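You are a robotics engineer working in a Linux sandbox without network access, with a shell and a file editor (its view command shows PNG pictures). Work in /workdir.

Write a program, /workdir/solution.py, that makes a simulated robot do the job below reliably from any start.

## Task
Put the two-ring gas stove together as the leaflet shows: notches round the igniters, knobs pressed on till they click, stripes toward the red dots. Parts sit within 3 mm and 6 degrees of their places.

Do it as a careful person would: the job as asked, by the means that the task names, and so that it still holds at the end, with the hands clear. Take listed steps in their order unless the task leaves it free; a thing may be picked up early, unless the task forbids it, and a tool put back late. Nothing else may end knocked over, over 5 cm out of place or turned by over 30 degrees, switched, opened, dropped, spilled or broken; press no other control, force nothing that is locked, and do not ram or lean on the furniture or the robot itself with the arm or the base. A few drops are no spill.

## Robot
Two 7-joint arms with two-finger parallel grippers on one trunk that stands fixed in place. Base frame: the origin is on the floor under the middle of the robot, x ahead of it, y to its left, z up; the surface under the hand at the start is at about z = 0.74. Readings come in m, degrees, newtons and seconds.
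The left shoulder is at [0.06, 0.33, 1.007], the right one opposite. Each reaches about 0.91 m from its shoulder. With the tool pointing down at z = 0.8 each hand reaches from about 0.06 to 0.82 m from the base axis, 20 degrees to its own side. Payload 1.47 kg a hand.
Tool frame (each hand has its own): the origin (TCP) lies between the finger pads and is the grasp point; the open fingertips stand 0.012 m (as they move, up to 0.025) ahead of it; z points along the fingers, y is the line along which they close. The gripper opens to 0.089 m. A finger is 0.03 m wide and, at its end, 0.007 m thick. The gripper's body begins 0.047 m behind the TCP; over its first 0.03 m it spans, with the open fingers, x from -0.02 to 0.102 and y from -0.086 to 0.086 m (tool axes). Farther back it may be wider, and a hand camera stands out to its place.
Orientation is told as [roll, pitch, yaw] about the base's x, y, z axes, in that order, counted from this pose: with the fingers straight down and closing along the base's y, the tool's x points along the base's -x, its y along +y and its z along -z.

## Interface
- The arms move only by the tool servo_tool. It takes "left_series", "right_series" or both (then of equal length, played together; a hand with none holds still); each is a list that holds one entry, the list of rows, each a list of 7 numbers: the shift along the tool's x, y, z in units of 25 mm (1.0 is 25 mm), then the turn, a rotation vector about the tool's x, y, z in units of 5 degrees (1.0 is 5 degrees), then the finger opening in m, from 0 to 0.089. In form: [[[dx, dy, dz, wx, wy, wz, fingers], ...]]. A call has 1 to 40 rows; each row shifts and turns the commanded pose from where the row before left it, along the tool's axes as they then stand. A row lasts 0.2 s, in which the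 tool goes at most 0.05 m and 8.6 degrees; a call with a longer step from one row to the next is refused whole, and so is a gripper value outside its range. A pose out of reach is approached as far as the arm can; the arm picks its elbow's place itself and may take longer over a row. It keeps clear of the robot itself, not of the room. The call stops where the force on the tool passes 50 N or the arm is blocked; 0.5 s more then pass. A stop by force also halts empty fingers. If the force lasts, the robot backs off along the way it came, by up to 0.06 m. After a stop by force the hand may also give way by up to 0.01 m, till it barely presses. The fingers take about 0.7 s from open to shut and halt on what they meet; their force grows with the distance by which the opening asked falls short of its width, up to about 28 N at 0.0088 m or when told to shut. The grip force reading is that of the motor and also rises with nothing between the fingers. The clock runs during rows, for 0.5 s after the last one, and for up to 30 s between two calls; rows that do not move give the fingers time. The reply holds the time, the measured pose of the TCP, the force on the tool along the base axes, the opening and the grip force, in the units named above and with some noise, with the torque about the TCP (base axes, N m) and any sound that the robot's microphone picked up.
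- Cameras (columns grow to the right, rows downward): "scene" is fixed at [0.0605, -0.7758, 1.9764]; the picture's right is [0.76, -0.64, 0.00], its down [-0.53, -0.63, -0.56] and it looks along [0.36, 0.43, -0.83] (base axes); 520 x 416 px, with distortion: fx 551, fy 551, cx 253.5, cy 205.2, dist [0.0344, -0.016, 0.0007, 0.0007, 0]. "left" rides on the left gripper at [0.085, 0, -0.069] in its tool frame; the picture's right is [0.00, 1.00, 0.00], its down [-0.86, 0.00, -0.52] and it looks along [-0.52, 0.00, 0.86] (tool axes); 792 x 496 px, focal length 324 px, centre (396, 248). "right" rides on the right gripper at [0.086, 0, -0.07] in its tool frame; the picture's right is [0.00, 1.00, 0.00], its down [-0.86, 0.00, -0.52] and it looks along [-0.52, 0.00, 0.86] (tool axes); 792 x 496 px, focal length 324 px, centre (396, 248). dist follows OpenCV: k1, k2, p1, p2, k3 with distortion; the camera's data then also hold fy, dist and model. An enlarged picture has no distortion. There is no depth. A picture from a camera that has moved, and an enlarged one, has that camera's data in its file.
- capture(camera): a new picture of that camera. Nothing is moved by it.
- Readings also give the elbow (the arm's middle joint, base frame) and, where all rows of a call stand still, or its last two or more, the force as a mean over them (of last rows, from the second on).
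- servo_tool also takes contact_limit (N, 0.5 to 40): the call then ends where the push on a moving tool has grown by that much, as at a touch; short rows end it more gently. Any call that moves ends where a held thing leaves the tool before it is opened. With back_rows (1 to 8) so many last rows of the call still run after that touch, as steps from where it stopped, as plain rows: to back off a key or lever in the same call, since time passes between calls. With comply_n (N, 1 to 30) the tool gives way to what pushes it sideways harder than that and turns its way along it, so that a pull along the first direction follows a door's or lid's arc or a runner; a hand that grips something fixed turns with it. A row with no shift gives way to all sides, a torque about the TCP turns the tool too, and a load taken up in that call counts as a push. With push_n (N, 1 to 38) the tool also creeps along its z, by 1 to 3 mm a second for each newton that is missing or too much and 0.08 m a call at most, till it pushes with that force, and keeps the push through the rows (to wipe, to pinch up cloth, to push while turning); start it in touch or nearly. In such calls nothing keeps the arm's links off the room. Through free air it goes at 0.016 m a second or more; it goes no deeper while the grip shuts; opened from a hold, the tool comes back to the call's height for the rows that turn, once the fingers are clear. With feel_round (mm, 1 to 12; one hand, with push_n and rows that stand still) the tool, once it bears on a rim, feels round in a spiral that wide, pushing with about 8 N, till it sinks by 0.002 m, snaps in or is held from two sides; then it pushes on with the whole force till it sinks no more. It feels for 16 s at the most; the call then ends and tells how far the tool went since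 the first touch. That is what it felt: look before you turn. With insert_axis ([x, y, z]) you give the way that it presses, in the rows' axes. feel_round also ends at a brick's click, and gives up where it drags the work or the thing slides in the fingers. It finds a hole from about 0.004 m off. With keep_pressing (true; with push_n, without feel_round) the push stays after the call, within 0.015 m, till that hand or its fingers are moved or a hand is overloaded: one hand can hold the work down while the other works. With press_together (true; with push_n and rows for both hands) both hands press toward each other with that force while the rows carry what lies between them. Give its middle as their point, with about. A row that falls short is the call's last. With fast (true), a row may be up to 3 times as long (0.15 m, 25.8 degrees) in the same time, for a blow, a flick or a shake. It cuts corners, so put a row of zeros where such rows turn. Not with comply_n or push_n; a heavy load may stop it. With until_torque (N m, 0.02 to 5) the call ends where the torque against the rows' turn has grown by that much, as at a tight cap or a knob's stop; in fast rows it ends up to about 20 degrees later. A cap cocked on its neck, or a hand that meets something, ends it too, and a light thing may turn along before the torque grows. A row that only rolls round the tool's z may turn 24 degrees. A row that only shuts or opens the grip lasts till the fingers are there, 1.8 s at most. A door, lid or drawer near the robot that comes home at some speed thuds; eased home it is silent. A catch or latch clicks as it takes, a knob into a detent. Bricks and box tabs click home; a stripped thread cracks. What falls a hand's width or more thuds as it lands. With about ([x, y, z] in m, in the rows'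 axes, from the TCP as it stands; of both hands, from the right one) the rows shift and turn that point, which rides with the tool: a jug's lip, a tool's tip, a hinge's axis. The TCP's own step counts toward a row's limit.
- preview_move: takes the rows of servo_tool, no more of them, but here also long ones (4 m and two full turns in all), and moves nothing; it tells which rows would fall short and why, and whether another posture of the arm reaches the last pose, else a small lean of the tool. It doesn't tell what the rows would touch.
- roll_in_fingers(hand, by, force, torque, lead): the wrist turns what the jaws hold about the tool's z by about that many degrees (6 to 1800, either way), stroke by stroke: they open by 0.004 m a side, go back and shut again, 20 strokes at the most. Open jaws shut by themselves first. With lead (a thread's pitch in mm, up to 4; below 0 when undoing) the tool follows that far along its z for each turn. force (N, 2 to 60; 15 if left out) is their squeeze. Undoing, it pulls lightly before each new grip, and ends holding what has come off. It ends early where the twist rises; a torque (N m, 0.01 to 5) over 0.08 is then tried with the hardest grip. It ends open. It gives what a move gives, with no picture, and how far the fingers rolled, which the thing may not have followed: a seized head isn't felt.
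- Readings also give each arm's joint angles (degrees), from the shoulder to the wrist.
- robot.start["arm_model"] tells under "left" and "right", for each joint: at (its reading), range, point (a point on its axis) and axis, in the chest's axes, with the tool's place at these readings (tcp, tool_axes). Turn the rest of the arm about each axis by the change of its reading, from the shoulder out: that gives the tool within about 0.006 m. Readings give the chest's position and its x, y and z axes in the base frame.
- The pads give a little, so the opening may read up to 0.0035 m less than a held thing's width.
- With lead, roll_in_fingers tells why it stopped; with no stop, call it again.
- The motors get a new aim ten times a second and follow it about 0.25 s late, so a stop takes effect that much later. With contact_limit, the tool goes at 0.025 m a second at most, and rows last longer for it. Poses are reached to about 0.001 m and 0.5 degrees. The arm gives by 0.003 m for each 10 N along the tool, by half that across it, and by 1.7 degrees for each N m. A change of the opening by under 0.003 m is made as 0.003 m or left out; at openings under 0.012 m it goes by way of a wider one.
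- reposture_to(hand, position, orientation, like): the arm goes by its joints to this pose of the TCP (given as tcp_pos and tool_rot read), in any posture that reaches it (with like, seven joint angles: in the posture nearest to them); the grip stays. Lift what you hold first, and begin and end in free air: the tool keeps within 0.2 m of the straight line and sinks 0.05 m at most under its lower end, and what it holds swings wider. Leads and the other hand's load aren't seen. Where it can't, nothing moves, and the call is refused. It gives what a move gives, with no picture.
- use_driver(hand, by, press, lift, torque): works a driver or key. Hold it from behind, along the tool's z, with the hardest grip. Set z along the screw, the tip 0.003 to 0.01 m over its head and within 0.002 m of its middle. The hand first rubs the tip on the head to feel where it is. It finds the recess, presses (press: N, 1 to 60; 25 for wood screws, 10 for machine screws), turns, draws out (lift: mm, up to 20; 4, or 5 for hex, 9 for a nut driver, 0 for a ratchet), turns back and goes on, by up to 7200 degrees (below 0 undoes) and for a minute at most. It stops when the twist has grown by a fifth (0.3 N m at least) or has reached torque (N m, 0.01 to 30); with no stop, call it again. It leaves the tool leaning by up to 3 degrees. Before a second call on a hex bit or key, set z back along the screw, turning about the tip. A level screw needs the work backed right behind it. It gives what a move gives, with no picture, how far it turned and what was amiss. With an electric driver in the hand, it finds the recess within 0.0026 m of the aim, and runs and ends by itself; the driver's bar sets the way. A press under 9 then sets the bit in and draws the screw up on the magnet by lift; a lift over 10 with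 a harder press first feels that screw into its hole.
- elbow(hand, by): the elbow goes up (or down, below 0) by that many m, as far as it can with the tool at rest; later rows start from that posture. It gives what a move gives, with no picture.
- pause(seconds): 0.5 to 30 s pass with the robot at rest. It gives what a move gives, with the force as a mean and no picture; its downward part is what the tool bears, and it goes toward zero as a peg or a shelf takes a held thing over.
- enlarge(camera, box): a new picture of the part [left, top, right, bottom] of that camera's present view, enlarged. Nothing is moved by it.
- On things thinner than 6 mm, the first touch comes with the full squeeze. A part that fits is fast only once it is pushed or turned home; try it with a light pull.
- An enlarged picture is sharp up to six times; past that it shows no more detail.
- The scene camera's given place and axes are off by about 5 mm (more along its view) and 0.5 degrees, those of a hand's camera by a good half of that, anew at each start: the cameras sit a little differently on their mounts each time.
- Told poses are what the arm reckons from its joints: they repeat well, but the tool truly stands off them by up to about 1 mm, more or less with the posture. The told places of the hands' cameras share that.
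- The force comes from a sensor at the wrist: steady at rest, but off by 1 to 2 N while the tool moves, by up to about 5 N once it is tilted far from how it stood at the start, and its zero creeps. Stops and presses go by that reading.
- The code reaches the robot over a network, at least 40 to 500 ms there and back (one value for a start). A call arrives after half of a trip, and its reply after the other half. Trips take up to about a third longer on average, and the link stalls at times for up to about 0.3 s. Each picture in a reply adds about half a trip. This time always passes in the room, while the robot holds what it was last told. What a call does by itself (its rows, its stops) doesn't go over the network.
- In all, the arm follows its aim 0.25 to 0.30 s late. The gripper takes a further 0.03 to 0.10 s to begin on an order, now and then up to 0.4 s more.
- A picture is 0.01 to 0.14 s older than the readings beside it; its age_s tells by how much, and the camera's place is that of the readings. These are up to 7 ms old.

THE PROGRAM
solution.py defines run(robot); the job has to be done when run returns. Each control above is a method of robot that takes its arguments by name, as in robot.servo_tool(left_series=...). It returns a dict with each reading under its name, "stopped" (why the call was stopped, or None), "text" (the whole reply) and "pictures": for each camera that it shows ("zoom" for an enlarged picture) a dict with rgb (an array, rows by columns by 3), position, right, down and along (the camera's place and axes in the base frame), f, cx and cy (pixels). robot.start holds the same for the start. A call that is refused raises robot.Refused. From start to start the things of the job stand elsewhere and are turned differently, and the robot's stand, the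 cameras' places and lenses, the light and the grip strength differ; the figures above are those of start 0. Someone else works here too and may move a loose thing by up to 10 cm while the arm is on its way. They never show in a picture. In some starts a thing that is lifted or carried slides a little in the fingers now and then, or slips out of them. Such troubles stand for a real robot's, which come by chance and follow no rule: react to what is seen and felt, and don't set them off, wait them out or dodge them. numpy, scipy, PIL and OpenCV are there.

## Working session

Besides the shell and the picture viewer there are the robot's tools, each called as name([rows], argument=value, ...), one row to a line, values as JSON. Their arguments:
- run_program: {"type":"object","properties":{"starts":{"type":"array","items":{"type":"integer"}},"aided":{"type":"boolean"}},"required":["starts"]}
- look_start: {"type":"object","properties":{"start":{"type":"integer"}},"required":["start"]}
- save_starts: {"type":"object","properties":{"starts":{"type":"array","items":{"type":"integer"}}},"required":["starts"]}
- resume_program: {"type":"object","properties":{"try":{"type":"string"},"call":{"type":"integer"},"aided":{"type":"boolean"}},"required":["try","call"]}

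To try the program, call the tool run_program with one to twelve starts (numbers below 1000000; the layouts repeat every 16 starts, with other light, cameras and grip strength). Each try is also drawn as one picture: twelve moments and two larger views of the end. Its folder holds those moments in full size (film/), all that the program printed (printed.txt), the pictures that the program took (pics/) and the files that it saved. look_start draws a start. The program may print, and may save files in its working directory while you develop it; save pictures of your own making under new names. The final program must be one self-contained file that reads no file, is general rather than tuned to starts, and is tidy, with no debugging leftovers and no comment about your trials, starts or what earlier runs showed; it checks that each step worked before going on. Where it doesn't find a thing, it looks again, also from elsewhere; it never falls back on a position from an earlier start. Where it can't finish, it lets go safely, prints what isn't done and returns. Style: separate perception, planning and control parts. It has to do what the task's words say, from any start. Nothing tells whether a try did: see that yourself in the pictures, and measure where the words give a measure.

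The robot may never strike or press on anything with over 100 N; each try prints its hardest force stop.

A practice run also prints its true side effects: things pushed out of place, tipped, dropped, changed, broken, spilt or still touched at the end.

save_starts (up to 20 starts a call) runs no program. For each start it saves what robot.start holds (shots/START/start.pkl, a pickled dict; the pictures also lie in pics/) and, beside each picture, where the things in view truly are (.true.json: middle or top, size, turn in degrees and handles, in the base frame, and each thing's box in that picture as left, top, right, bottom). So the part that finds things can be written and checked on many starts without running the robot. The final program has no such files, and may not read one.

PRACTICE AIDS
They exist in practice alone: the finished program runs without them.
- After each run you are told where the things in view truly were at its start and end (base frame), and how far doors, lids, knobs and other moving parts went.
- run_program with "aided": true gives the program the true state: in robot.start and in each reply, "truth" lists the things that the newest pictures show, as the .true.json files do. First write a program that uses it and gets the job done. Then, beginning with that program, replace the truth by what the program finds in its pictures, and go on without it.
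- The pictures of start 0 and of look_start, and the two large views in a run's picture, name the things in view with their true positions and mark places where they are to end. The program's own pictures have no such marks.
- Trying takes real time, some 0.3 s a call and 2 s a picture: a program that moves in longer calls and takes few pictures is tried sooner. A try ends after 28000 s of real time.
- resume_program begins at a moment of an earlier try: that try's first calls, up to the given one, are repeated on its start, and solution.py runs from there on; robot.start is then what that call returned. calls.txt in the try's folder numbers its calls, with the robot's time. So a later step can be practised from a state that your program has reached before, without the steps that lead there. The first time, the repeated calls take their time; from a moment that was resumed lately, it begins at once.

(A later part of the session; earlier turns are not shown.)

```bash
cd /workdir && wc -l src/*.py && cat src/a_geometry.py src/b_shapes.py
```

```text
   99 src/a_geometry.py
  212 src/b_shapes.py
  511 src/c_perception.py
  313 src/d_planning.py
  132 src/e_control.py
  317 src/f_job.py
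 1584 total
"""Put a two-ring gas stove together, in the order of its leaflet.

Parts of this file: geometry, shapes of the things, perception, planning, control, and the job.
Poses are 4x4 matrices in the base frame; lengths are in m and angles in degrees, except in the
tables of shapes, which are in mm.
"""
import itertools
import math
from dataclasses import dataclass, replace
from functools import cached_property, lru_cache

import cv2
import numpy as np
from scipy.optimize import least_squares
from scipy.spatial.transform import Rotation

MM = 0.001


class Setback(Exception):
    """A step didn't work; it can be tried again after a new look."""


class StoveMoved(Setback):
    """The stove isn't where it was found."""


# ======================================================================================
# Geometry
# ======================================================================================

def frame(position=(0, 0, 0), rotation=np.eye(3)):
    pose = np.eye(4)
    pose[:3, :3], pose[:3, 3] = rotation, position
    return pose


def turn(axis, degrees):
    return frame(rotation=Rotation.from_euler(axis, degrees, degrees=True).as_matrix())


def inverse(pose):
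    return frame(-pose[:3, :3].T @ pose[:3, 3], pose[:3, :3].T)


def carried(pose, points):
    return np.asarray(points) @ pose[:3, :3].T + pose[:3, 3]


def moved(pose, by):
    return frame(by) @ pose


def raised(pose, by):
    return moved(pose, (0, 0, by))


def level(position, yaw=0.0):
    return frame(position) @ turn("z", yaw)


def yaw_of(pose):
    return math.degrees(math.atan2(pose[1, 0] - pose[0, 1], pose[0, 0] + pose[1, 1]))


def tilt_of(pose):
    return math.degrees(math.acos(min(1.0, pose[2, 2])))


def bearing(vector):
    return math.degrees(math.atan2(vector[1], vector[0]))


def wrapped(degrees, period=360.0):
    return (degrees + period / 2) % period - period / 2


def apart(a, b):
    """Distance between two poses, seen from above."""
    return float(np.linalg.norm(a[:2, 3] - b[:2, 3]))


def rotation_between(a, b):
    """Rotation vector, in degrees and in a's axes, that turns pose a into pose b."""
    return Rotation.from_matrix(a[:3, :3].T @ b[:3, :3]).as_rotvec(degrees=True)


def halfway(a, b):
    return level((a[:3, 3] + b[:3, 3]) / 2, yaw_of(a) + wrapped(yaw_of(b) - yaw_of(a)) / 2)


FINGERS_DOWN = frame(rotation=np.diag([-1.0, 1.0, -1.0]))


def tool_pose(position, yaw, pitch=0.0):
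    """The tool pointing down, then pitched about its closing line (camera side up) and yawed."""
    return level(position, yaw) @ turn("y", pitch) @ FINGERS_DOWN


# ======================================================================================
# Shapes: edges to look for, and solids that hide things and must not be hit
# ======================================================================================

class Shape:
    """circles: (r, z[, x, y]); lines: (from, to); tubes: (inner r, outer r, z0, z1[, x, y]);
    boxes: (low corner, high corner). All in mm. Lines are the marks that show the yaw."""

    def __init__(self, circles=(), lines=(), tubes=(), boxes=(), spacing=2.5, line_spacing=2.5):
        points, tangents = [np.zeros((0, 3))], [np.zeros((0, 3))]
        for radius, z, x, y in ((*circle, 0, 0)[:4] for circle in circles):
            angles = np.linspace(0, 2 * np.pi, max(16, int(2 * np.pi * radius / spacing)), endpoint=False)
            cos, sin, zero = np.cos(angles), np.sin(angles), np.zeros_like(angles)
            points.append(np.c_[x + radius * cos, y + radius * sin, z + zero])
            tangents.append(np.c_[-sin, cos, zero])
        round_count = sum(map(len, points))
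        for start, end in np.array(lines, float).reshape(-1, 2, 3):
            length = np.linalg.norm(end - start)
            count = max(2, int(length / line_spacing))
            points.append(start + np.outer((np.arange(count) + 0.5) / count, end - start))
            tangents.append(np.tile((end - start) / length, (count, 1)))
        self.points, self.tangents = np.vstack(points) * MM, np.vstack(tangents)
        self.is_mark = np.arange(len(self.points)) >= round_count
        self.tubes = np.array([(*tube, 0, 0)[:6] for tube in tubes], float).reshape(-1, 6) * MM
        self.boxes = np.array(boxes, float).reshape(-1, 2, 3) * MM

    @cached_property
    def probes(self):
        """The points that are tested against other solids."""
        return np.vstack([self.points, *(list(itertools.product(*box.T)) for box in self.boxes)])

    @cached_property
    def middle(self):
        return (self.probes.min(0) + self.probes.max(0)) / 2

    @cached_property
    def radius(self):
        return float(np.linalg.norm(self.probes - self.middle, axis=1).max())

    def distance(self, points):
        """Distance from points, in the shape's frame, to the nearest solid; below 0 inside."""
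        nearest = np.full(points.shape[:-1], np.inf)
        gaps = [np.maximum(low - points, points - high) for low, high in self.boxes]
        for inner, outer, z0, z1, x, y in self.tubes:
            r, z = np.hypot(points[..., 0] - x, points[..., 1] - y), points[..., 2]
            radial = np.maximum(r - outer, inner - r) if inner else r - outer
            gaps.append(np.stack([radial, np.maximum(z0 - z, z - z1)], -1))
        for gap in gaps:
            outside = np.linalg.norm(np.maximum(gap, 0), axis=-1)
            nearest = np.minimum(nearest, outside + np.minimum(gap.max(-1), 0))
        return nearest

    def hides(self, points, eye, skin):
        """Which points the solids, grown by skin, hide from the eye (all in the shape's frame)."""
        rays = eye - points
        rays[np.abs(rays) < 1e-9] = 1e-9
        first = 1.2 * MM / np.linalg.norm(rays, axis=1)
        hidden = np.zeros(len(points), bool)
        for low, high in self.boxes:
            a, b = (low - skin - points) / rays, (high + skin - points) / rays
            hidden |= np.maximum(np.minimum(a, b).max(1), first) < np.minimum(np.maximum(a, b).min(1), 1)
        for inner, outer, z0, z1, x, y in self.tubes:
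            a, b = (z0 - skin - points[:, 2]) / rays[:, 2], (z1 + skin - points[:, 2]) / rays[:, 2]
            enter, leave = np.maximum(np.minimum(a, b), first), np.minimum(np.maximum(a, b), 1)
            start, way = points[:, :2] - (x, y), rays[:, :2]
            closest = np.clip(-(start * way).sum(1) / (way * way).sum(1), enter, leave)
            radii = np.array([np.linalg.norm(start + way * t[:, None], axis=1) for t in (enter, leave, closest)])
            hidden |= (enter < leave) & (radii.min(0) < outer + skin) & (radii.max(0) > inner - skin)
        return hidden


def outline(x0, x1, y0, y1, z):
    corners = [(x0, y0, z), (x1, y0, z), (x1, y1, z), (x0, y1, z)]
    return list(zip(corners, corners[1:] + corners[:1]))


def quartered(pairs):
    """Pairs of points, repeated in the four quarter turns about z."""
    turns = [turn("z", 90 * i)[:3, :3] for i in range(4)]
    return [np.array(pair) @ rotation.T for pair in pairs for rotation in turns]


def dish_shape():
    return Shape(circles=[(58, 13), (55.85, 13), (31.9, 2), (53, 2)], spacing=4,
                 tubes=[(55.85, 58, 3, 13), (31.9, 55.85, 0, 2)])


def head_shape(radius, spigot, bore, notch):
    rim = radius - 0.7
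    shape = Shape(circles=[(radius, 0.4), (radius - 0.25, 12), (spigot - 0.1, 12), (spigot - 0.1, 16.7), (bore, 17)],
                  lines=[((notch, -3.5, 12), (notch, 3.5, 12))]
                  + [((notch, y, 12), (rim, y, 12)) for y in (-3.5, 3.5)], line_spacing=0.5,
                  tubes=[(bore, radius, 0, 12), (bore, spigot, 12, 17)])
    keep = shape.is_mark | (shape.points[:, 0] < notch * MM) | (np.abs(shape.points[:, 1]) > 4 * MM)
    shape.points, shape.tangents, shape.is_mark = shape.points[keep], shape.tangents[keep], shape.is_mark[keep]
    return shape


def ring_shape(radius, bore):
    return Shape(circles=[(radius, 11), (radius, 0), (bore + 1, 11), (bore, 10), (bore, 1)], spacing=2,
                 tubes=[(bore, radius, 0, 11)])


def lid_shape(radius):
    return Shape(circles=[(radius, 0), (radius, 6.8)], spacing=1.5, tubes=[(0, radius, 0, 6.8)])


def support_shape():
    arm = [((32, y, z), (66, y, z)) for y in (-1.9, 1.9) for z in (38, 46)]
    post = [((x, y, 9), (x, y, top)) for y in (-1.9, 1.9) for x, top in ((60, 38), (66, 46))]
    prongs = quartered([((32, -1.9, 38), (66, 1.9, 46)), ((60, -1.9, 8), (66, 1.9, 38))])
    return Shape(circles=[(63.9, 0), (63.9, 8), (60.1, 8), (60.1, 0)], lines=quartered(arm + post), spacing=5,
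                 line_spacing=4, tubes=[(60.1, 63.9, 0, 8)], boxes=[(p.min(0), p.max(0)) for p in prongs])


def knob_shape():
    foot = [((-14, y, 13), (14, y, 13)) for y in (-5.5, 5.5)]
    return Shape(circles=[(16.9, 0), (16.9, 12.5)], spacing=1.5, line_spacing=1.5,
                 lines=outline(2, 15, -1.5, 1.5, 26) + outline(-15.7, 15.7, -5.2, 5.2, 25.3) + foot,
                 tubes=[(0, 16.9, 0, 12.6)], boxes=[((-15.7, -5.2, 12.6), (15.7, 5.2, 25.3))])


def seat_shape(spigot, igniter):
    """A burner's seat on the stove; the igniter stands on its -x side."""
    return Shape(circles=[(30.9, 0), (30.9, 2), (29.3, 3.5), (spigot, 3.5), (spigot, 12), (spigot - 0.6, 12.5),
                          (spigot - 4, 12.2), (2.2, 18, -igniter, 0)],
                 tubes=[(0, 30.9, 0, 2), (0, 29.3, 2, 3.5), (spigot - 4, spigot, 3.5, 12.2),
                        (0, 2.2, 3.5, 18.5, -igniter, 0)])


# The stove's frame: on its top, midway between the red dots; x to the back, y to the large burner.
BURNER_Y = {"large": 93.0, "small": -93.0}
SEAT_X, STEM_X = 96.5, -25.2
STOVE_HEIGHT = 56.5
ROUGH_TABLE_HEIGHT = 0.74
DOTS = np.array([(0, y, 0) for y in BURNER_Y.values()]) * MM
STOVE = Shape(circles=[(r, z, x, y) for y in BURNER_Y.values()
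                       for r, z, x in ((30.9, 2, SEAT_X), (9, 2, STEM_X), (4, 0, 0))],
              lines=outline(-55, 201, -188, 188, -1), line_spacing=12,
              boxes=[((-57, -190, -STOVE_HEIGHT), (203, 190, 0)), ((203, -140, -45), (218, -110, -15))])
SEATS = {"large": seat_shape(12, 26.7), "small": seat_shape(8, 21.2)}
STEM = Shape(circles=[(9, 0), (9, 2), (3, 2), (3, 13.2), (2.1, 14.4), (4, 0, -STEM_X, 0)], spacing=1,
             tubes=[(0, 9, 0, 2), (0, 3, 2, 13.4)])
BOARD = Shape(lines=outline(-165, 165, -122.5, 122.5, 8.8), line_spacing=4, boxes=[((-165, -122.5, 0), (165, 122.5, 8.8))])
BOARD_HEIGHT = 8.8 * MM
TABLE = Shape(boxes=[((0, -2000, -40), (2000, 2000, 0))])
WALL = Shape(boxes=[((-10, -2000, 0), (500, 2000, 2500))])
# The leaflet leans back on a stand; its frame is at the middle of its front foot.
LEAFLET = Shape(lines=[((-6, y, 0), (90, y, 270)) for y in (-216, 216)] + [((90, -216, 270), (90, 216, 270))],
                line_spacing=10, boxes=[((16 * i - 6, -216, 44 * i), (193, 216, 44 * i + 50)) for i in range(6)])


@dataclass(frozen=True, eq=False)
class Kind:
    """A kind of part. period: the turn after which it looks the same (0 if round); seat: the height of its
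    foot over the stove's top once it is in place; sink: how far it goes down into or over what takes it."""
    name: str
    shape: Shape
    finish: str
    period: float
    seat: float
    sink: float
    usual_match: float


DISH = Kind("drip dish", dish_shape(), "metal", 0, 0, 4 * MM, 0.7)
HEADS = {"large": Kind("large burner head", head_shape(28.8, 15.9, 12.7, 23.6), "metal", 360, 3.5 * MM, 15 * MM, 0.55),
         "small": Kind("small burner head", head_shape(23.4, 11.9, 8.7, 17.7), "metal", 360, 3.5 * MM, 15 * MM, 0.55)}
RINGS = {"large": Kind("large flame ring", ring_shape(23.55, 16.6), "brass", 0, 15.5 * MM, 5 * MM, 0.67),
         "small": Kind("small flame ring", ring_shape(18, 12.6), "brass", 0, 15.5 * MM, 5 * MM, 0.67)}
LIDS = {"large": Kind("large burner lid", lid_shape(27.7), "enamel", 0, 22.3 * MM, 5 * MM, 0.72),
        "small": Kind("small burner lid", lid_shape(22.28), "enamel", 0, 22.3 * MM, 5 * MM, 0.72)}
SUPPORT = Kind("pan support", support_shape(), "enamel", 90, 0, 13 * MM, 0.54)
KNOB = Kind("knob", knob_shape(), "plastic", 360, 2.5 * MM, 12 * MM, 0.52)


@dataclass(eq=False)
class Body:
    """A shape at a pose."""
    shape: Shape
    pose: np.ndarray

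    def distance(self, points):
        return self.shape.distance(carried(inverse(self.pose), points))


# The hand, in its tool frame.
OPEN = 0.089


def finger_tip(width):
    """How far the fingertips stand ahead of the TCP; the fingers swing on 55 mm links."""
    return math.sqrt(0.055 ** 2 - (width / 2 - 0.009) ** 2) - 0.030


def finger_boxes(width):
    gap, tip = width / 2 / MM, finger_tip(width) / MM
    finger = [((-15, gap, tip - 45), (15, gap + 7, tip)), ((-9, gap + 7, tip - 50), (9, gap + 14, tip - 8)),
              ((-18, gap, -47), (18, gap + 36, tip - 42))]
    return finger + [((low[0], -high[1], low[2]), (high[0], -low[1], high[2])) for low, high in finger]


@lru_cache
def hand_shape(width):
    """Fingers, links, camera, body and wrist; all but the fingers with some room to spare."""
    span = max(width / 2 / MM + 46, 62)
    boxes = [((-24, -span, -85), (24, span, -44)), ((50, -28, -150), (112, 28, -43)),
             ((-65, -65, -150), (60, 65, -80))]
    return Shape(circles=[(120, -200), (120, -320)], spacing=25, boxes=finger_boxes(width) + boxes,
                 tubes=[(0, 65, -200, -150), (0, 120, -320, -200)])
```

```bash
cd /workdir && cat src/c_perception.py
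```

```text
# ======================================================================================
# Perception
# ======================================================================================

def sampled(image, pixels):
    """The image's values at a 2-D array of pixel positions; zero outside."""
    return cv2.remap(image, pixels.astype(np.float32), None, cv2.INTER_LINEAR)


class View:
    """A picture, the pose of its camera (x right, y down, z along) and the bodies known to be in the way."""

    def __init__(self, picture, pose, blockers=()):
        self.picture, self.pose, self.blockers = picture, pose, list(blockers)
        self.rgb, self.f = picture["rgb"], picture["f"]
        self.centre = np.array([picture["cx"], picture["cy"]]) - 0.5
        self.size = np.array(self.rgb.shape[1::-1], float)
        self._fields = {}

    def placed(self, pose):
        return View(self.picture, pose, self.blockers)

    def project(self, points):
        local = (points - self.pose[:3, 3]) @ self.pose[:3, :3]
        depth = np.maximum(local[..., 2], 1e-3)
        return self.centre + self.f * local[..., :2] / depth[..., None], depth

    def on_plane(self, pixels, height):
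        """Where the pixels' rays meet the level plane at that height."""
        flat = (np.asarray(pixels) - self.centre) / self.f
        rays = flat @ self.pose[:3, :2].T + self.pose[:3, 2]
        return self.pose[:3, 3] + rays * (height - self.pose[2, 3]) / np.minimum(rays[..., 2:], -1e-3)

    def sees(self, points, margin=1.5 * MM, others=()):
        pixels, depth = self.project(points)
        border = (margin * self.f / depth)[:, None]
        seen = ((pixels > border) & (pixels < self.size - 1 - border)).all(1)
        for body in (*self.blockers, *others):
            back = inverse(body.pose)
            skin = margin if body in self.blockers else -0.25 * MM
            seen &= ~body.shape.hides(carried(back, points), carried(back, self.pose[:3, 3]), skin)
        return seen

    def colours(self, points):
        return sampled(self.rgb, self.project(points)[0][None])[0].astype(float)

    @cached_property
    def white(self):
        return np.percentile(self.rgb[::4, ::4].mean(2), 80)

    @cached_property
    def edges(self):
        """Thin edges as 2-vectors with twice the gradient's angle; a distinct edge has length 1."""
        image = cv2.GaussianBlur(np.sqrt(self.rgb.astype(np.float32) + 6), (0, 0), 1.0)
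        gradient = cv2.Scharr(image, -1, 1, 0) + 1j * cv2.Scharr(image, -1, 0, 1)
        doubled = (gradient ** 2).sum(2)
        strength, angle = np.abs(doubled), np.angle(doubled) / 2
        across = np.dstack([np.cos(angle), np.sin(angle)])
        grid = np.dstack(np.meshgrid(*(np.arange(n, dtype=np.float32) for n in self.size)))
        ahead, behind, *flanks = (sampled(strength, grid + across * step) for step in (1, -1, 3, -3))
        sharpness = np.maximum(np.sqrt(strength) - np.sqrt(np.minimum(*flanks)), 0) ** 2
        faint = 6 * np.median(strength[strength > 0]) + 4
        thin = np.exp(2j * angle) * ((strength >= ahead) & (strength > behind)) * sharpness / (sharpness + faint)
        return np.dstack([thin.real, thin.imag]).astype(np.float32)

    def field(self, blur):
        """The edges, spread by about that many pixels."""
        level = max(0, round(2 * math.log2(blur)))
        if level not in self._fields:
            sigma = 2 ** (level / 2)
            shrink = max(1, int(sigma / 2))
            small = cv2.resize(self.edges, None, fx=1 / shrink, fy=1 / shrink, interpolation=cv2.INTER_AREA)
            small = cv2.GaussianBlur(small, (0, 0), sigma / shrink) * (sigma * math.sqrt(2 * math.pi))
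            small /= (1 + np.linalg.norm(small, axis=2, keepdims=True) ** 4) ** 0.25
            self._fields[level] = cv2.resize(small, None, fx=shrink, fy=shrink, interpolation=cv2.INTER_LINEAR)
        return self._fields[level]

    def agreement(self, poses, points, tangents, blur):
        """For each pose, how well the edge points lie on edges of the picture: from about 0 to 1."""
        local = (inverse(self.pose) @ poses).astype(np.float32)
        rotation = local[:, :3, :3].transpose(0, 2, 1)
        places, ways = points.astype(np.float32) @ rotation + local[:, None, :3, 3], tangents.astype(np.float32) @ rotation
        depth = np.maximum(places[..., 2:], 1e-3)
        flat = places[..., :2] / depth
        u, v = np.moveaxis(ways[..., :2] - flat * ways[..., 2:], -1, 0)
        found = sampled(self.field(blur * self.f / float(depth.mean())), flat * self.f + self.centre)
        length = np.hypot(u, v) + 1e-6
        return -((found[..., 0] * (u * u - v * v) + found[..., 1] * 2 * u * v) / length).sum(1) / length.sum(1)


@dataclass(frozen=True)
class Doubt:
    """How far off a pose may be, in the body's own axes: sideways, up, in tilt and in yaw."""
    side: float
    up: float
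    tilt: float
    yaw: float

    def sigmas(self):
        return np.array([self.side, self.side, self.up, self.tilt, self.tilt, self.yaw]) + 1e-7


def varied(body, changes):
    """The body's pose with each change (shift, then rotation vector) made about its middle."""
    steps = np.tile(np.eye(4), (len(changes), 1, 1))
    steps[:, :3, :3] = Rotation.from_rotvec(changes[:, 3:], degrees=True).as_matrix()
    steps[:, :3, 3] = changes[:, :3] + body.shape.middle - steps[:, :3, :3] @ body.shape.middle
    return body.pose @ steps


class Matcher:
    """Scores poses near a body's by the edges that the views can see of it there."""

    def __init__(self, body, views, others=(), which=None):
        shape, self.sights = body.shape, []
        wanted = np.ones(len(shape.points), bool) if which is None else which
        for view in views:
            seen = wanted & view.sees(carried(body.pose, shape.points), others=(body, *others))
            if seen.sum() > max(7, 0.12 * wanted.sum()):
                self.sights.append((view, shape.points[seen], shape.tangents[seen]))

    def __call__(self, poses, blur):
        total = sum(len(points) for _, points, _ in self.sights)
        return sum((view.agreement(poses, points, tangents, blur) * len(points) / total
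                    for view, points, tangents in self.sights), np.zeros(len(poses)))


FINE = 0.35 * MM


def fitted(body, views, doubt, others=(), which=None, samples=120):
    """The pose near the body's at which its edges match the views best, and that match.
    The search is the cross-entropy method, from coarse to fine."""
    random, sigmas = np.random.default_rng(0), doubt.sigmas()
    mean, scatter = np.zeros(6), np.eye(6)
    reach = sigmas * np.array([1, 1, 1, *[math.radians(body.shape.radius)] * 3])
    coarse = max(0.45 * reach.max(), 2 * FINE)
    for blur in [*np.geomspace(coarse, FINE, 2 + int(math.log2(coarse / FINE))), FINE]:
        matcher = Matcher(Body(body.shape, varied(body, mean[None] * sigmas)[0]), views, others, which)
        scatter += np.diag(np.minimum(0.6 * blur / reach, 0.7) ** 2)
        for _ in range(4):
            tries = np.vstack([mean, random.multivariate_normal(mean, scatter, samples, method="cholesky")])
            scores = matcher(varied(body, tries * sigmas), blur) - 0.004 * (tries ** 2).sum(1)
            best = tries[np.argsort(-scores)[:samples // 7]]
            scatter = 0.3 * scatter + 0.7 * (best - mean).T @ (best - mean) / len(best)
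            mean = best.mean(0)
    pose = varied(body, mean[None] * sigmas)
    return pose[0], float(matcher(pose, FINE)[0])


# ---- the stove, and the cameras' places on their mounts

def red_dots(view):
    """Middles, in pixels, of the small solid red spots in a picture."""
    rgb = view.rgb.astype(np.float32)
    redness = (rgb[..., 0] - rgb[..., 1]) / (rgb[..., 0] + rgb[..., 1] + 20)
    red = (redness > 0.2) & (rgb[..., 2] > 0.72 * rgb[..., 1])
    _, _, boxes, middles = cv2.connectedComponentsWithStats(red.astype(np.uint8))
    dots = []
    for (x, y, width, height, area), middle in zip(boxes[1:], middles[1:]):
        patch = redness[max(y - 3, 0):y + height + 3, max(x - 3, 0):x + width + 3]
        if 8 < area < 900 and area > 0.5 * width * height and patch.shape == (height + 6, width + 6):
            ground = np.median(np.r_[patch[0], patch[-1], patch[:, 0], patch[:, -1]])
            cover = np.clip(((patch - ground) / (np.percentile(patch, 95) - ground + 1e-6) - 0.2) / 0.6, 0, 1)
            moments = cv2.moments(cover)
            if ground < 0.12 and moments["m00"] > 0:
                dots.append((x - 3 + moments["m10"] / moments["m00"], y - 3 + moments["m01"] / moments["m00"]))
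    return np.array(dots).reshape(-1, 2)


def find_stove(views):
    """The stove's pose, from a pair of red dots round which its outline shows; None if there is none."""
    best, best_score = None, 0.3
    for view in views:
        eye = view.pose[:3, 3]
        for pair in itertools.permutations(view.on_plane(red_dots(view), eye[2] - 1), 2):
            large, small = eye + (pair - eye) * math.dist(*DOTS) / max(math.dist(*pair), MM)
            if abs(large[2] - STOVE_HEIGHT * MM - ROUGH_TABLE_HEIGHT) < 0.06:
                pose = level((large + small) / 2, bearing(large - small) - 90)
                score = Matcher(Body(STOVE, pose), [view])(pose[None], 2 * MM)[0]
                if score > best_score:
                    best, best_score = pose, score
    return best


def calibrated(views, mount, stove):
    """The camera's true place on the hand and the stove's pose, from views of the red dots.
    Also the mean miss that is left."""
    sightings = []
    for view in views:
        found = red_dots(view)
        for dot, expected in zip(DOTS, view.project(carried(stove, DOTS))[0]):
            gaps = np.linalg.norm(found - expected, axis=1)
            if len(found) and gaps.min() < 30:
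                sightings.append((view, dot, found[gaps.argmin()]))

    def changed(values):
        shift = frame(values[:3] * MM, Rotation.from_rotvec(values[3:6], degrees=True).as_matrix())
        return shift, stove @ level(values[6:9] * MM, values[9])

    def misses(values):
        shift, pose = changed(values)
        gaps = []
        for view, dot, seen in sightings:
            pixel, depth = view.placed(view.pose @ shift).project(carried(pose, dot))
            gaps.extend((pixel - seen) * depth / view.f / MM)
        return np.r_[np.array(gaps) / 0.35, values[:3] / 2.5, values[3:6] / 0.25, values[6:] / 20]

    values = least_squares(misses, np.zeros(10), loss="soft_l1", f_scale=2).x
    shift, pose = changed(values)
    miss = 0.35 * MM * misses(values)[:-10].std() if len(sightings) >= 8 else np.inf
    return mount @ shift, pose, miss


# ---- what else is on and by the table

class TableMap:
    """The table seen from above, put together from several views: where bare wood shows, and how light it is."""

    CELL = 3 * MM

    def __init__(self, views, height):
        self.height = height
        self.xs, self.ys = np.arange(0.1, 1.3, self.CELL), np.arange(-0.9, 0.9, self.CELL)
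        self.grid = np.dstack(np.meshgrid(self.xs, self.ys, height + BOARD_HEIGHT / 2, indexing="ij"))
        woods, lights = [], []
        for view in views:
            rgb = cv2.GaussianBlur(view.rgb.astype(np.float32), (0, 0), 1)
            warmth = (rgb[..., 0] - rgb[..., 2]) / (rgb[..., 0] + rgb[..., 2] + 10)
            wood = np.clip((warmth - np.percentile(warmth, 90) + 0.27) / 0.18, 0, 1).astype(np.float32)
            light = rgb.mean(2) / np.median(rgb.mean(2)[wood > 0.9])
            pixels = view.project(self.grid)[0]
            seen = view.sees(self.grid.reshape(-1, 3), 4 * MM).reshape(pixels.shape[:2])
            woods.append(np.where(seen, sampled(wood, pixels), -1))
            lights.append(np.where(seen, sampled(light, pixels), -1))
        self.wood, self.light = np.max(woods, 0), np.max(lights, 0)
        rows, columns = (np.flatnonzero((self.wood > 0.8).sum(axis) * self.CELL > 0.2) for axis in (1, 0))
        self.front, self.sides = self.xs[rows[0]], self.ys[columns[[0, -1]]]

    def _best_match(self, pattern, yaws, taken):
        """Level pose at which a pattern of wood (+) and not wood (-) fits best, off the bodies taken."""
        steps = np.arange(-90, 91) * self.CELL / MM
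        x, y = np.meshgrid(steps, steps, indexing="ij")
        wood = np.where(self.wood < 0, 0, self.wood - 0.5).astype(np.float32)
        free = np.all([body.distance(self.grid) > 0.03 for body in taken], 0)
        free &= (self.ys > self.sides[0] + 0.1) & (self.ys < self.sides[1] - 0.1) & (self.xs > self.front + 0.1)[:, None]
        best, best_score = None, 0.2
        for yaw in yaws:
            cos, sin = math.cos(math.radians(yaw)), math.sin(math.radians(yaw))
            kernel = pattern(cos * x + sin * y, cos * y - sin * x).astype(np.float32)
            scores = cv2.filter2D(wood, -1, kernel * 2 / np.abs(kernel).sum(), borderType=cv2.BORDER_CONSTANT) * free
            row, column = np.unravel_index(scores.argmax(), scores.shape)
            if scores[row, column] > best_score:
                best, best_score = level((self.xs[row], self.ys[column], self.height), yaw), scores[row, column]
        return best

    def _find(self, shape, pattern, yaws, taken):
        pose = self._best_match(pattern, yaws, taken)
        if pose is None:
            return []
        return [Body(shape, self._best_match(pattern, yaw_of(pose) + np.arange(-3, 3.1, 0.5), taken))]

    def furnishings(self, stove):
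        """The drying boards and the leaflet."""
        def edge(outside):
            return np.clip(outside / 2, -1, 1) * (np.abs(outside) < 9)

        def board(x, y):
            return edge(np.maximum(np.abs(x) - 165, np.abs(y) - 122.5))

        def leaflet_foot(x, y):
            return edge(-x) * (np.abs(y) < 210) + 2 * edge((np.abs(y) - 210) / 2) * (np.abs(x - 15) < 15)

        found = []
        for _ in range(2):
            found += self._find(BOARD, board, np.arange(-90, 90, 4), [stove, *found])
        return found + self._find(LEAFLET, leaflet_foot, np.arange(-40, 41, 4), [stove, *found])

    def walls(self):
        """A wall at each side of the table beyond which it is light, as a wall is and the floor isn't."""
        found = []
        for side, outward in zip(self.sides, (-1, 1)):
            beyond = self.light[:, np.abs(self.ys - side - 0.045 * outward) < 0.03]
            if (beyond > 0).any() and np.median(beyond[beyond > 0]) > 0.6:
                found.append(Body(WALL, level((0, side, 0), 90 * outward)))
        return found


# ---- the parts

def has_finish(kind, pose, view):
    """Whether the part's face has a colour that its material can show, highlights included."""
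    inner, outer, _, top = kind.shape.tubes[0, :4]
    angles = np.linspace(0, 2 * np.pi, 32, endpoint=False)
    radius = (inner + 3 * outer) / 4
    face = carried(pose, np.c_[radius * np.cos(angles), radius * np.sin(angles), np.full(32, top)])
    face = face[view.sees(face)]
    if len(face) < 8:
        return False
    red, green, blue = np.median(view.colours(face), 0)
    light, warmth = (red + green + blue) / 3 / view.white, (red - blue) / (red + blue + 10)
    return {"metal": abs(warmth) < 0.15 and light > 0.33, "brass": warmth > 0.17 or (warmth > 0 and light > 0.9),
            "enamel": light < 0.72, "plastic": abs(warmth) < 0.2 and light < 1.15}[kind.finish]


def likely_places(kind, view, spots, fixed, count):
    """Level poses at those of the spots (a grid of points) where the part's circles show best."""
    shape = kind.shape
    rounds = np.flatnonzero(~shape.is_mark & ~shape.hides(shape.points, np.array([0, 0, 1.0]), -0.25 * MM))
    rounds = rounds[::max(1, len(rounds) // 36)]
    seen = view.sees(spots.reshape(-1, 3), 4 * MM).reshape(spots.shape[:2])
    poses = np.tile(np.eye(4), (seen.sum(), 1, 1))
    poses[:, :3, 3] = spots[seen]
    scores = np.zeros(seen.shape, np.float32)
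    scores[seen] = np.concatenate([np.zeros(0)] + [
        view.agreement(poses[first:first + 8000], shape.points[rounds], shape.tangents[rounds], 1.8 * MM)
        for first in range(0, len(poses), 8000)])
    peaks = (scores == cv2.dilate(scores, np.ones((7, 7)))) & (scores > 0.2)
    places = (frame(spot) for spot in spots[peaks][np.argsort(-scores[peaks])])
    fitting = (pose for pose in places if has_finish(kind, pose, view) and not overlaps(kind, pose, fixed))
    return list(itertools.islice(fitting, count))


def stripe_shows(pose, views):
    """How much lighter the knob's bar is along its stripe than along its other end."""
    stripe = np.c_[np.linspace(5, 13, 9), np.zeros(9), np.full(9, 26)] * MM
    both = carried(pose, np.vstack([stripe, stripe * (-1, 1, 1)]))
    greys = [view.colours(both).mean(1).reshape(2, -1).mean(1) for view in views if view.sees(both).all()]
    return sum(marked - plain for marked, plain in greys)


def best_yaws(kind, pose, views, others, count):
    """The pose, turned about its axis in the ways in which the part's marks show best."""
    turned = np.array([pose @ turn("z", yaw) for yaw in np.arange(0, kind.period, 3)])
    blur = max(0.7 * MM, 0.03 * kind.shape.radius)
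    scores = np.concatenate([Matcher(Body(kind.shape, group[2]), views, others, kind.shape.is_mark)(group, blur)
                             for group in turned.reshape(-1, 5, 4, 4)])
    peaks = np.flatnonzero((scores >= np.roll(scores, 1)) & (scores >= np.roll(scores, -1)))
    return turned[peaks[np.argsort(-scores[peaks])][:count]]


def measured(kind, pose, views, doubt, others=()):
    """A part's pose, from a guess with that doubt, and how well it matches the views (about 1 if well)."""
    shape, starts = kind.shape, [pose]
    if doubt.yaw > 20 and kind.period:
        pose = fitted(Body(shape, pose), views, replace(doubt, yaw=0), others, ~shape.is_mark)[0]
        starts = best_yaws(kind, pose, views, others, 3 if kind is KNOB else 1)
        doubt = replace(doubt, yaw=6) if kind is KNOB else Doubt(min(doubt.side, 2 * MM), doubt.up, doubt.tilt / 2, 3)
    doubt = doubt if kind.period else replace(doubt, yaw=0)
    pose, score = max((fitted(Body(shape, start), views, doubt, others) for start in starts), key=lambda fit: fit[1])
    if kind is KNOB and stripe_shows(pose, views) < 0:
        pose, score = fitted(Body(shape, pose @ turn("z", 180)), views, Doubt(MM, MM, 2, 2), others)
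    return pose, score / kind.usual_match


def find_parts(kinds, views, spots, fixed):
    """Poses for parts of these kinds that lie at any of the spots, off the fixed bodies; None for one not found."""
    fits, standing = [], [body for body in fixed if body.shape not in (TABLE, BOARD)]
    for kind in dict.fromkeys(kinds):
        guesses = []
        for view in views:
            for pose in likely_places(kind, view, spots, fixed, kinds.count(kind) + 2):
                if all(apart(pose, other) > 0.012 for other in guesses):
                    guesses.append(pose)
        fits += [(kind, *measured(kind, pose, nearest_views(views, pose), Doubt(3 * MM, 3 * MM, 7, 180), standing))
                 for pose in guesses]
    found, taken = [None] * len(kinds), []
    for kind, pose, quality in sorted(fits, key=lambda fit: -fit[2]):
        slots = [index for index, wanted in enumerate(kinds) if wanted is kind and found[index] is None]
        rivals = taken + [body for body in fixed if body.shape is kind.shape]
        clash = overlaps(kind, pose, fixed + taken) or any(apart(pose, body.pose) < 0.02 for body in rivals)
        if slots and quality > 0.6 and not clash:
            found[slots[0]] = pose
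            taken.append(Body(kind.shape, pose))
    return found


def nearest_views(views, pose):
    showing = [view for view in views if view.sees(pose[None, :3, 3], 0.012)[0]]
    return sorted(showing, key=lambda view: apart(view.pose, pose))[:2]


def overlaps(kind, pose, bodies):
    """Whether a part there would be well inside one of the bodies."""
    rounds = kind.shape.points[~kind.shape.is_mark]
    points = carried(raised(pose, 3 * MM), rounds[rounds[:, 2] > rounds[:, 2].mean()])
    return any((body.distance(points) < 0).mean() > 0.3 for body in bodies)


# ---- what is known

@dataclass(eq=False)
class Part:
    """One of the parts, the burner that it is for, and where it was last seen."""
    kind: Kind
    burner: str
    pose: np.ndarray = None
    done: bool = False

    def __str__(self):
        return self.kind.name if self.burner in self.kind.name else f"{self.kind.name} of the {self.burner} burner"

    @property
    def body(self):
        return Body(self.kind.shape, self.pose)


class Scene:
    """The stove, what stands round it, and the parts in the leaflet's order."""

    def __init__(self):
        self.stove = self.table_map = self.table = None
        self.furnishings, self.walls = [], []
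        steps = [dict.fromkeys(BURNER_Y, DISH), HEADS, RINGS, LIDS, dict.fromkeys(BURNER_Y, SUPPORT),
                 dict.fromkeys(BURNER_Y, KNOB)]
        self.parts = [Part(kind, burner) for step in steps for burner, kind in step.items()]

    def map_table(self, stove, views):
        """Take the stove's pose, which the parts on it share, and find what stands round it."""
        for part in self.parts:
            if part.done:
                part.pose = stove @ inverse(self.stove) @ part.pose
        self.stove, self.table_map = stove, TableMap(views, stove[2, 3] - STOVE_HEIGHT * MM)
        self.table = Body(TABLE, level((self.table_map.front, 0, self.table_map.height)))
        self.furnishings, self.walls = self.table_map.furnishings(Body(STOVE, stove)), self.table_map.walls()

    def find_loose_parts(self, views):
        """Find the parts that aren't in place yet. Of two alike, each burner gets the one on its side."""
        loose = [part for part in self.parts if not part.done]
        poses = find_parts([part.kind for part in loose], views, self.spots(), self.bodies(*loose))
        for part, pose in zip(loose, poses):
            part.pose = pose
        for a, b in itertools.combinations([part for part in loose if part.pose is not None], 2):
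            if a.kind is b.kind and (a.pose - b.pose)[:2, 3] @ (self.place(a) - self.place(b))[:2, 3] < 0:
                a.pose, b.pose = b.pose, a.pose

    def refresh(self, view):
        """Check the loose parts that a view shows, and look nearby for any that has gone.
        Returns those that it doesn't show any more."""
        gone = []
        for part in self.parts:
            if not part.done and part.pose is not None and nearest_views([view], part.pose):
                if measured(part.kind, part.pose, [view], Doubt(2 * MM, 3 * MM, 5, 10))[1] < 0.75:
                    gone.append(part)
        for part in list(gone):
            pose = find_parts([part.kind], [view], self.spots(part.pose), self.bodies(*gone))[0]
            if pose is not None:
                part.pose = pose
                gone.remove(part)
        return gone

    def settled(self, pose):
        """The pose, made level and put on the ground if it is nearly so."""
        height = self.ground(pose[:3, 3])
        if tilt_of(pose) < 3.5 and abs(pose[2, 3] - height) < 2.5 * MM:
            return level((*pose[:2, 3], (2 * height + pose[2, 3]) / 3), yaw_of(pose))
        return pose

    def place(self, part):
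        """Where a part belongs: a head's notch to the front, a stripe to the back, prongs on the diagonals."""
        fitting = self.stem(part.burner) if part.kind is KNOB else self.seat(part.burner)
        yaw = 180 if part.kind in HEADS.values() else 45 if part.kind is SUPPORT else 0
        return fitting.pose @ level((0, 0, part.kind.seat), yaw)

    def guide(self, part):
        """The body that centres a part in its place, and that body's height over the stove's top."""
        below = {RINGS[part.burner]: HEADS[part.burner], LIDS[part.burner]: RINGS[part.burner], SUPPORT: DISH}
        for other in self.parts:
            if other.kind is below.get(part.kind) and other.burner == part.burner:
                return other.body, other.kind.seat
        return self.stem(part.burner) if part.kind is KNOB else self.seat(part.burner), 0.0

    def seat(self, burner):
        return Body(SEATS[burner], self.stove @ frame((SEAT_X * MM, BURNER_Y[burner] * MM, 0)))

    def stem(self, burner):
        return Body(STEM, self.stove @ frame((STEM_X * MM, BURNER_Y[burner] * MM, 0)))

    def fixtures(self):
        if self.stove is None:
            return []
        fittings = [fitting(burner) for fitting in (self.seat, self.stem) for burner in BURNER_Y]
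        return [self.table, Body(STOVE, self.stove), *fittings, *self.furnishings, *self.walls]

    def bodies(self, *without):
        return self.fixtures() + [part.body for part in self.parts if part.pose is not None and part not in without]

    def near(self, body, *without):
        """The parts and fittings that may hide some of a body."""
        return [other for other in self.bodies(*without) if len(other.shape.tubes)
                and other.shape is not body.shape and apart(other.pose, body.pose) < 0.12]

    def ground(self, points):
        """The height of the table, board or stove top under each point."""
        heights = np.full(points.shape[:-1], self.table_map.height)
        tops = [(body, BOARD_HEIGHT) for body in self.furnishings if body.shape is BOARD] + [(Body(STOVE, self.stove), 0)]
        for body, top in tops:
            level_points = np.concatenate([points[..., :2], np.full_like(points[..., 2:], body.pose[2, 3] + top - MM)], -1)
            heights = np.where(body.distance(level_points) < 0, body.pose[2, 3] + top, heights)
        return heights

    def spots(self, around=None, reach=0.14):
        """A grid of points on which a part could lie: anywhere, or round a pose."""
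        low, high = np.array([(self.table_map.front, self.table_map.sides[0]), (1.05, self.table_map.sides[1])])
        if around is not None:
            low, high = around[:2, 3] - reach, around[:2, 3] + reach
        grid = np.dstack(np.meshgrid(*(np.arange(a, b, 3 * MM) for a, b in zip(low, high)), 0.0, indexing="ij"))
        grid[..., 2] = self.ground(grid)
        return grid
```

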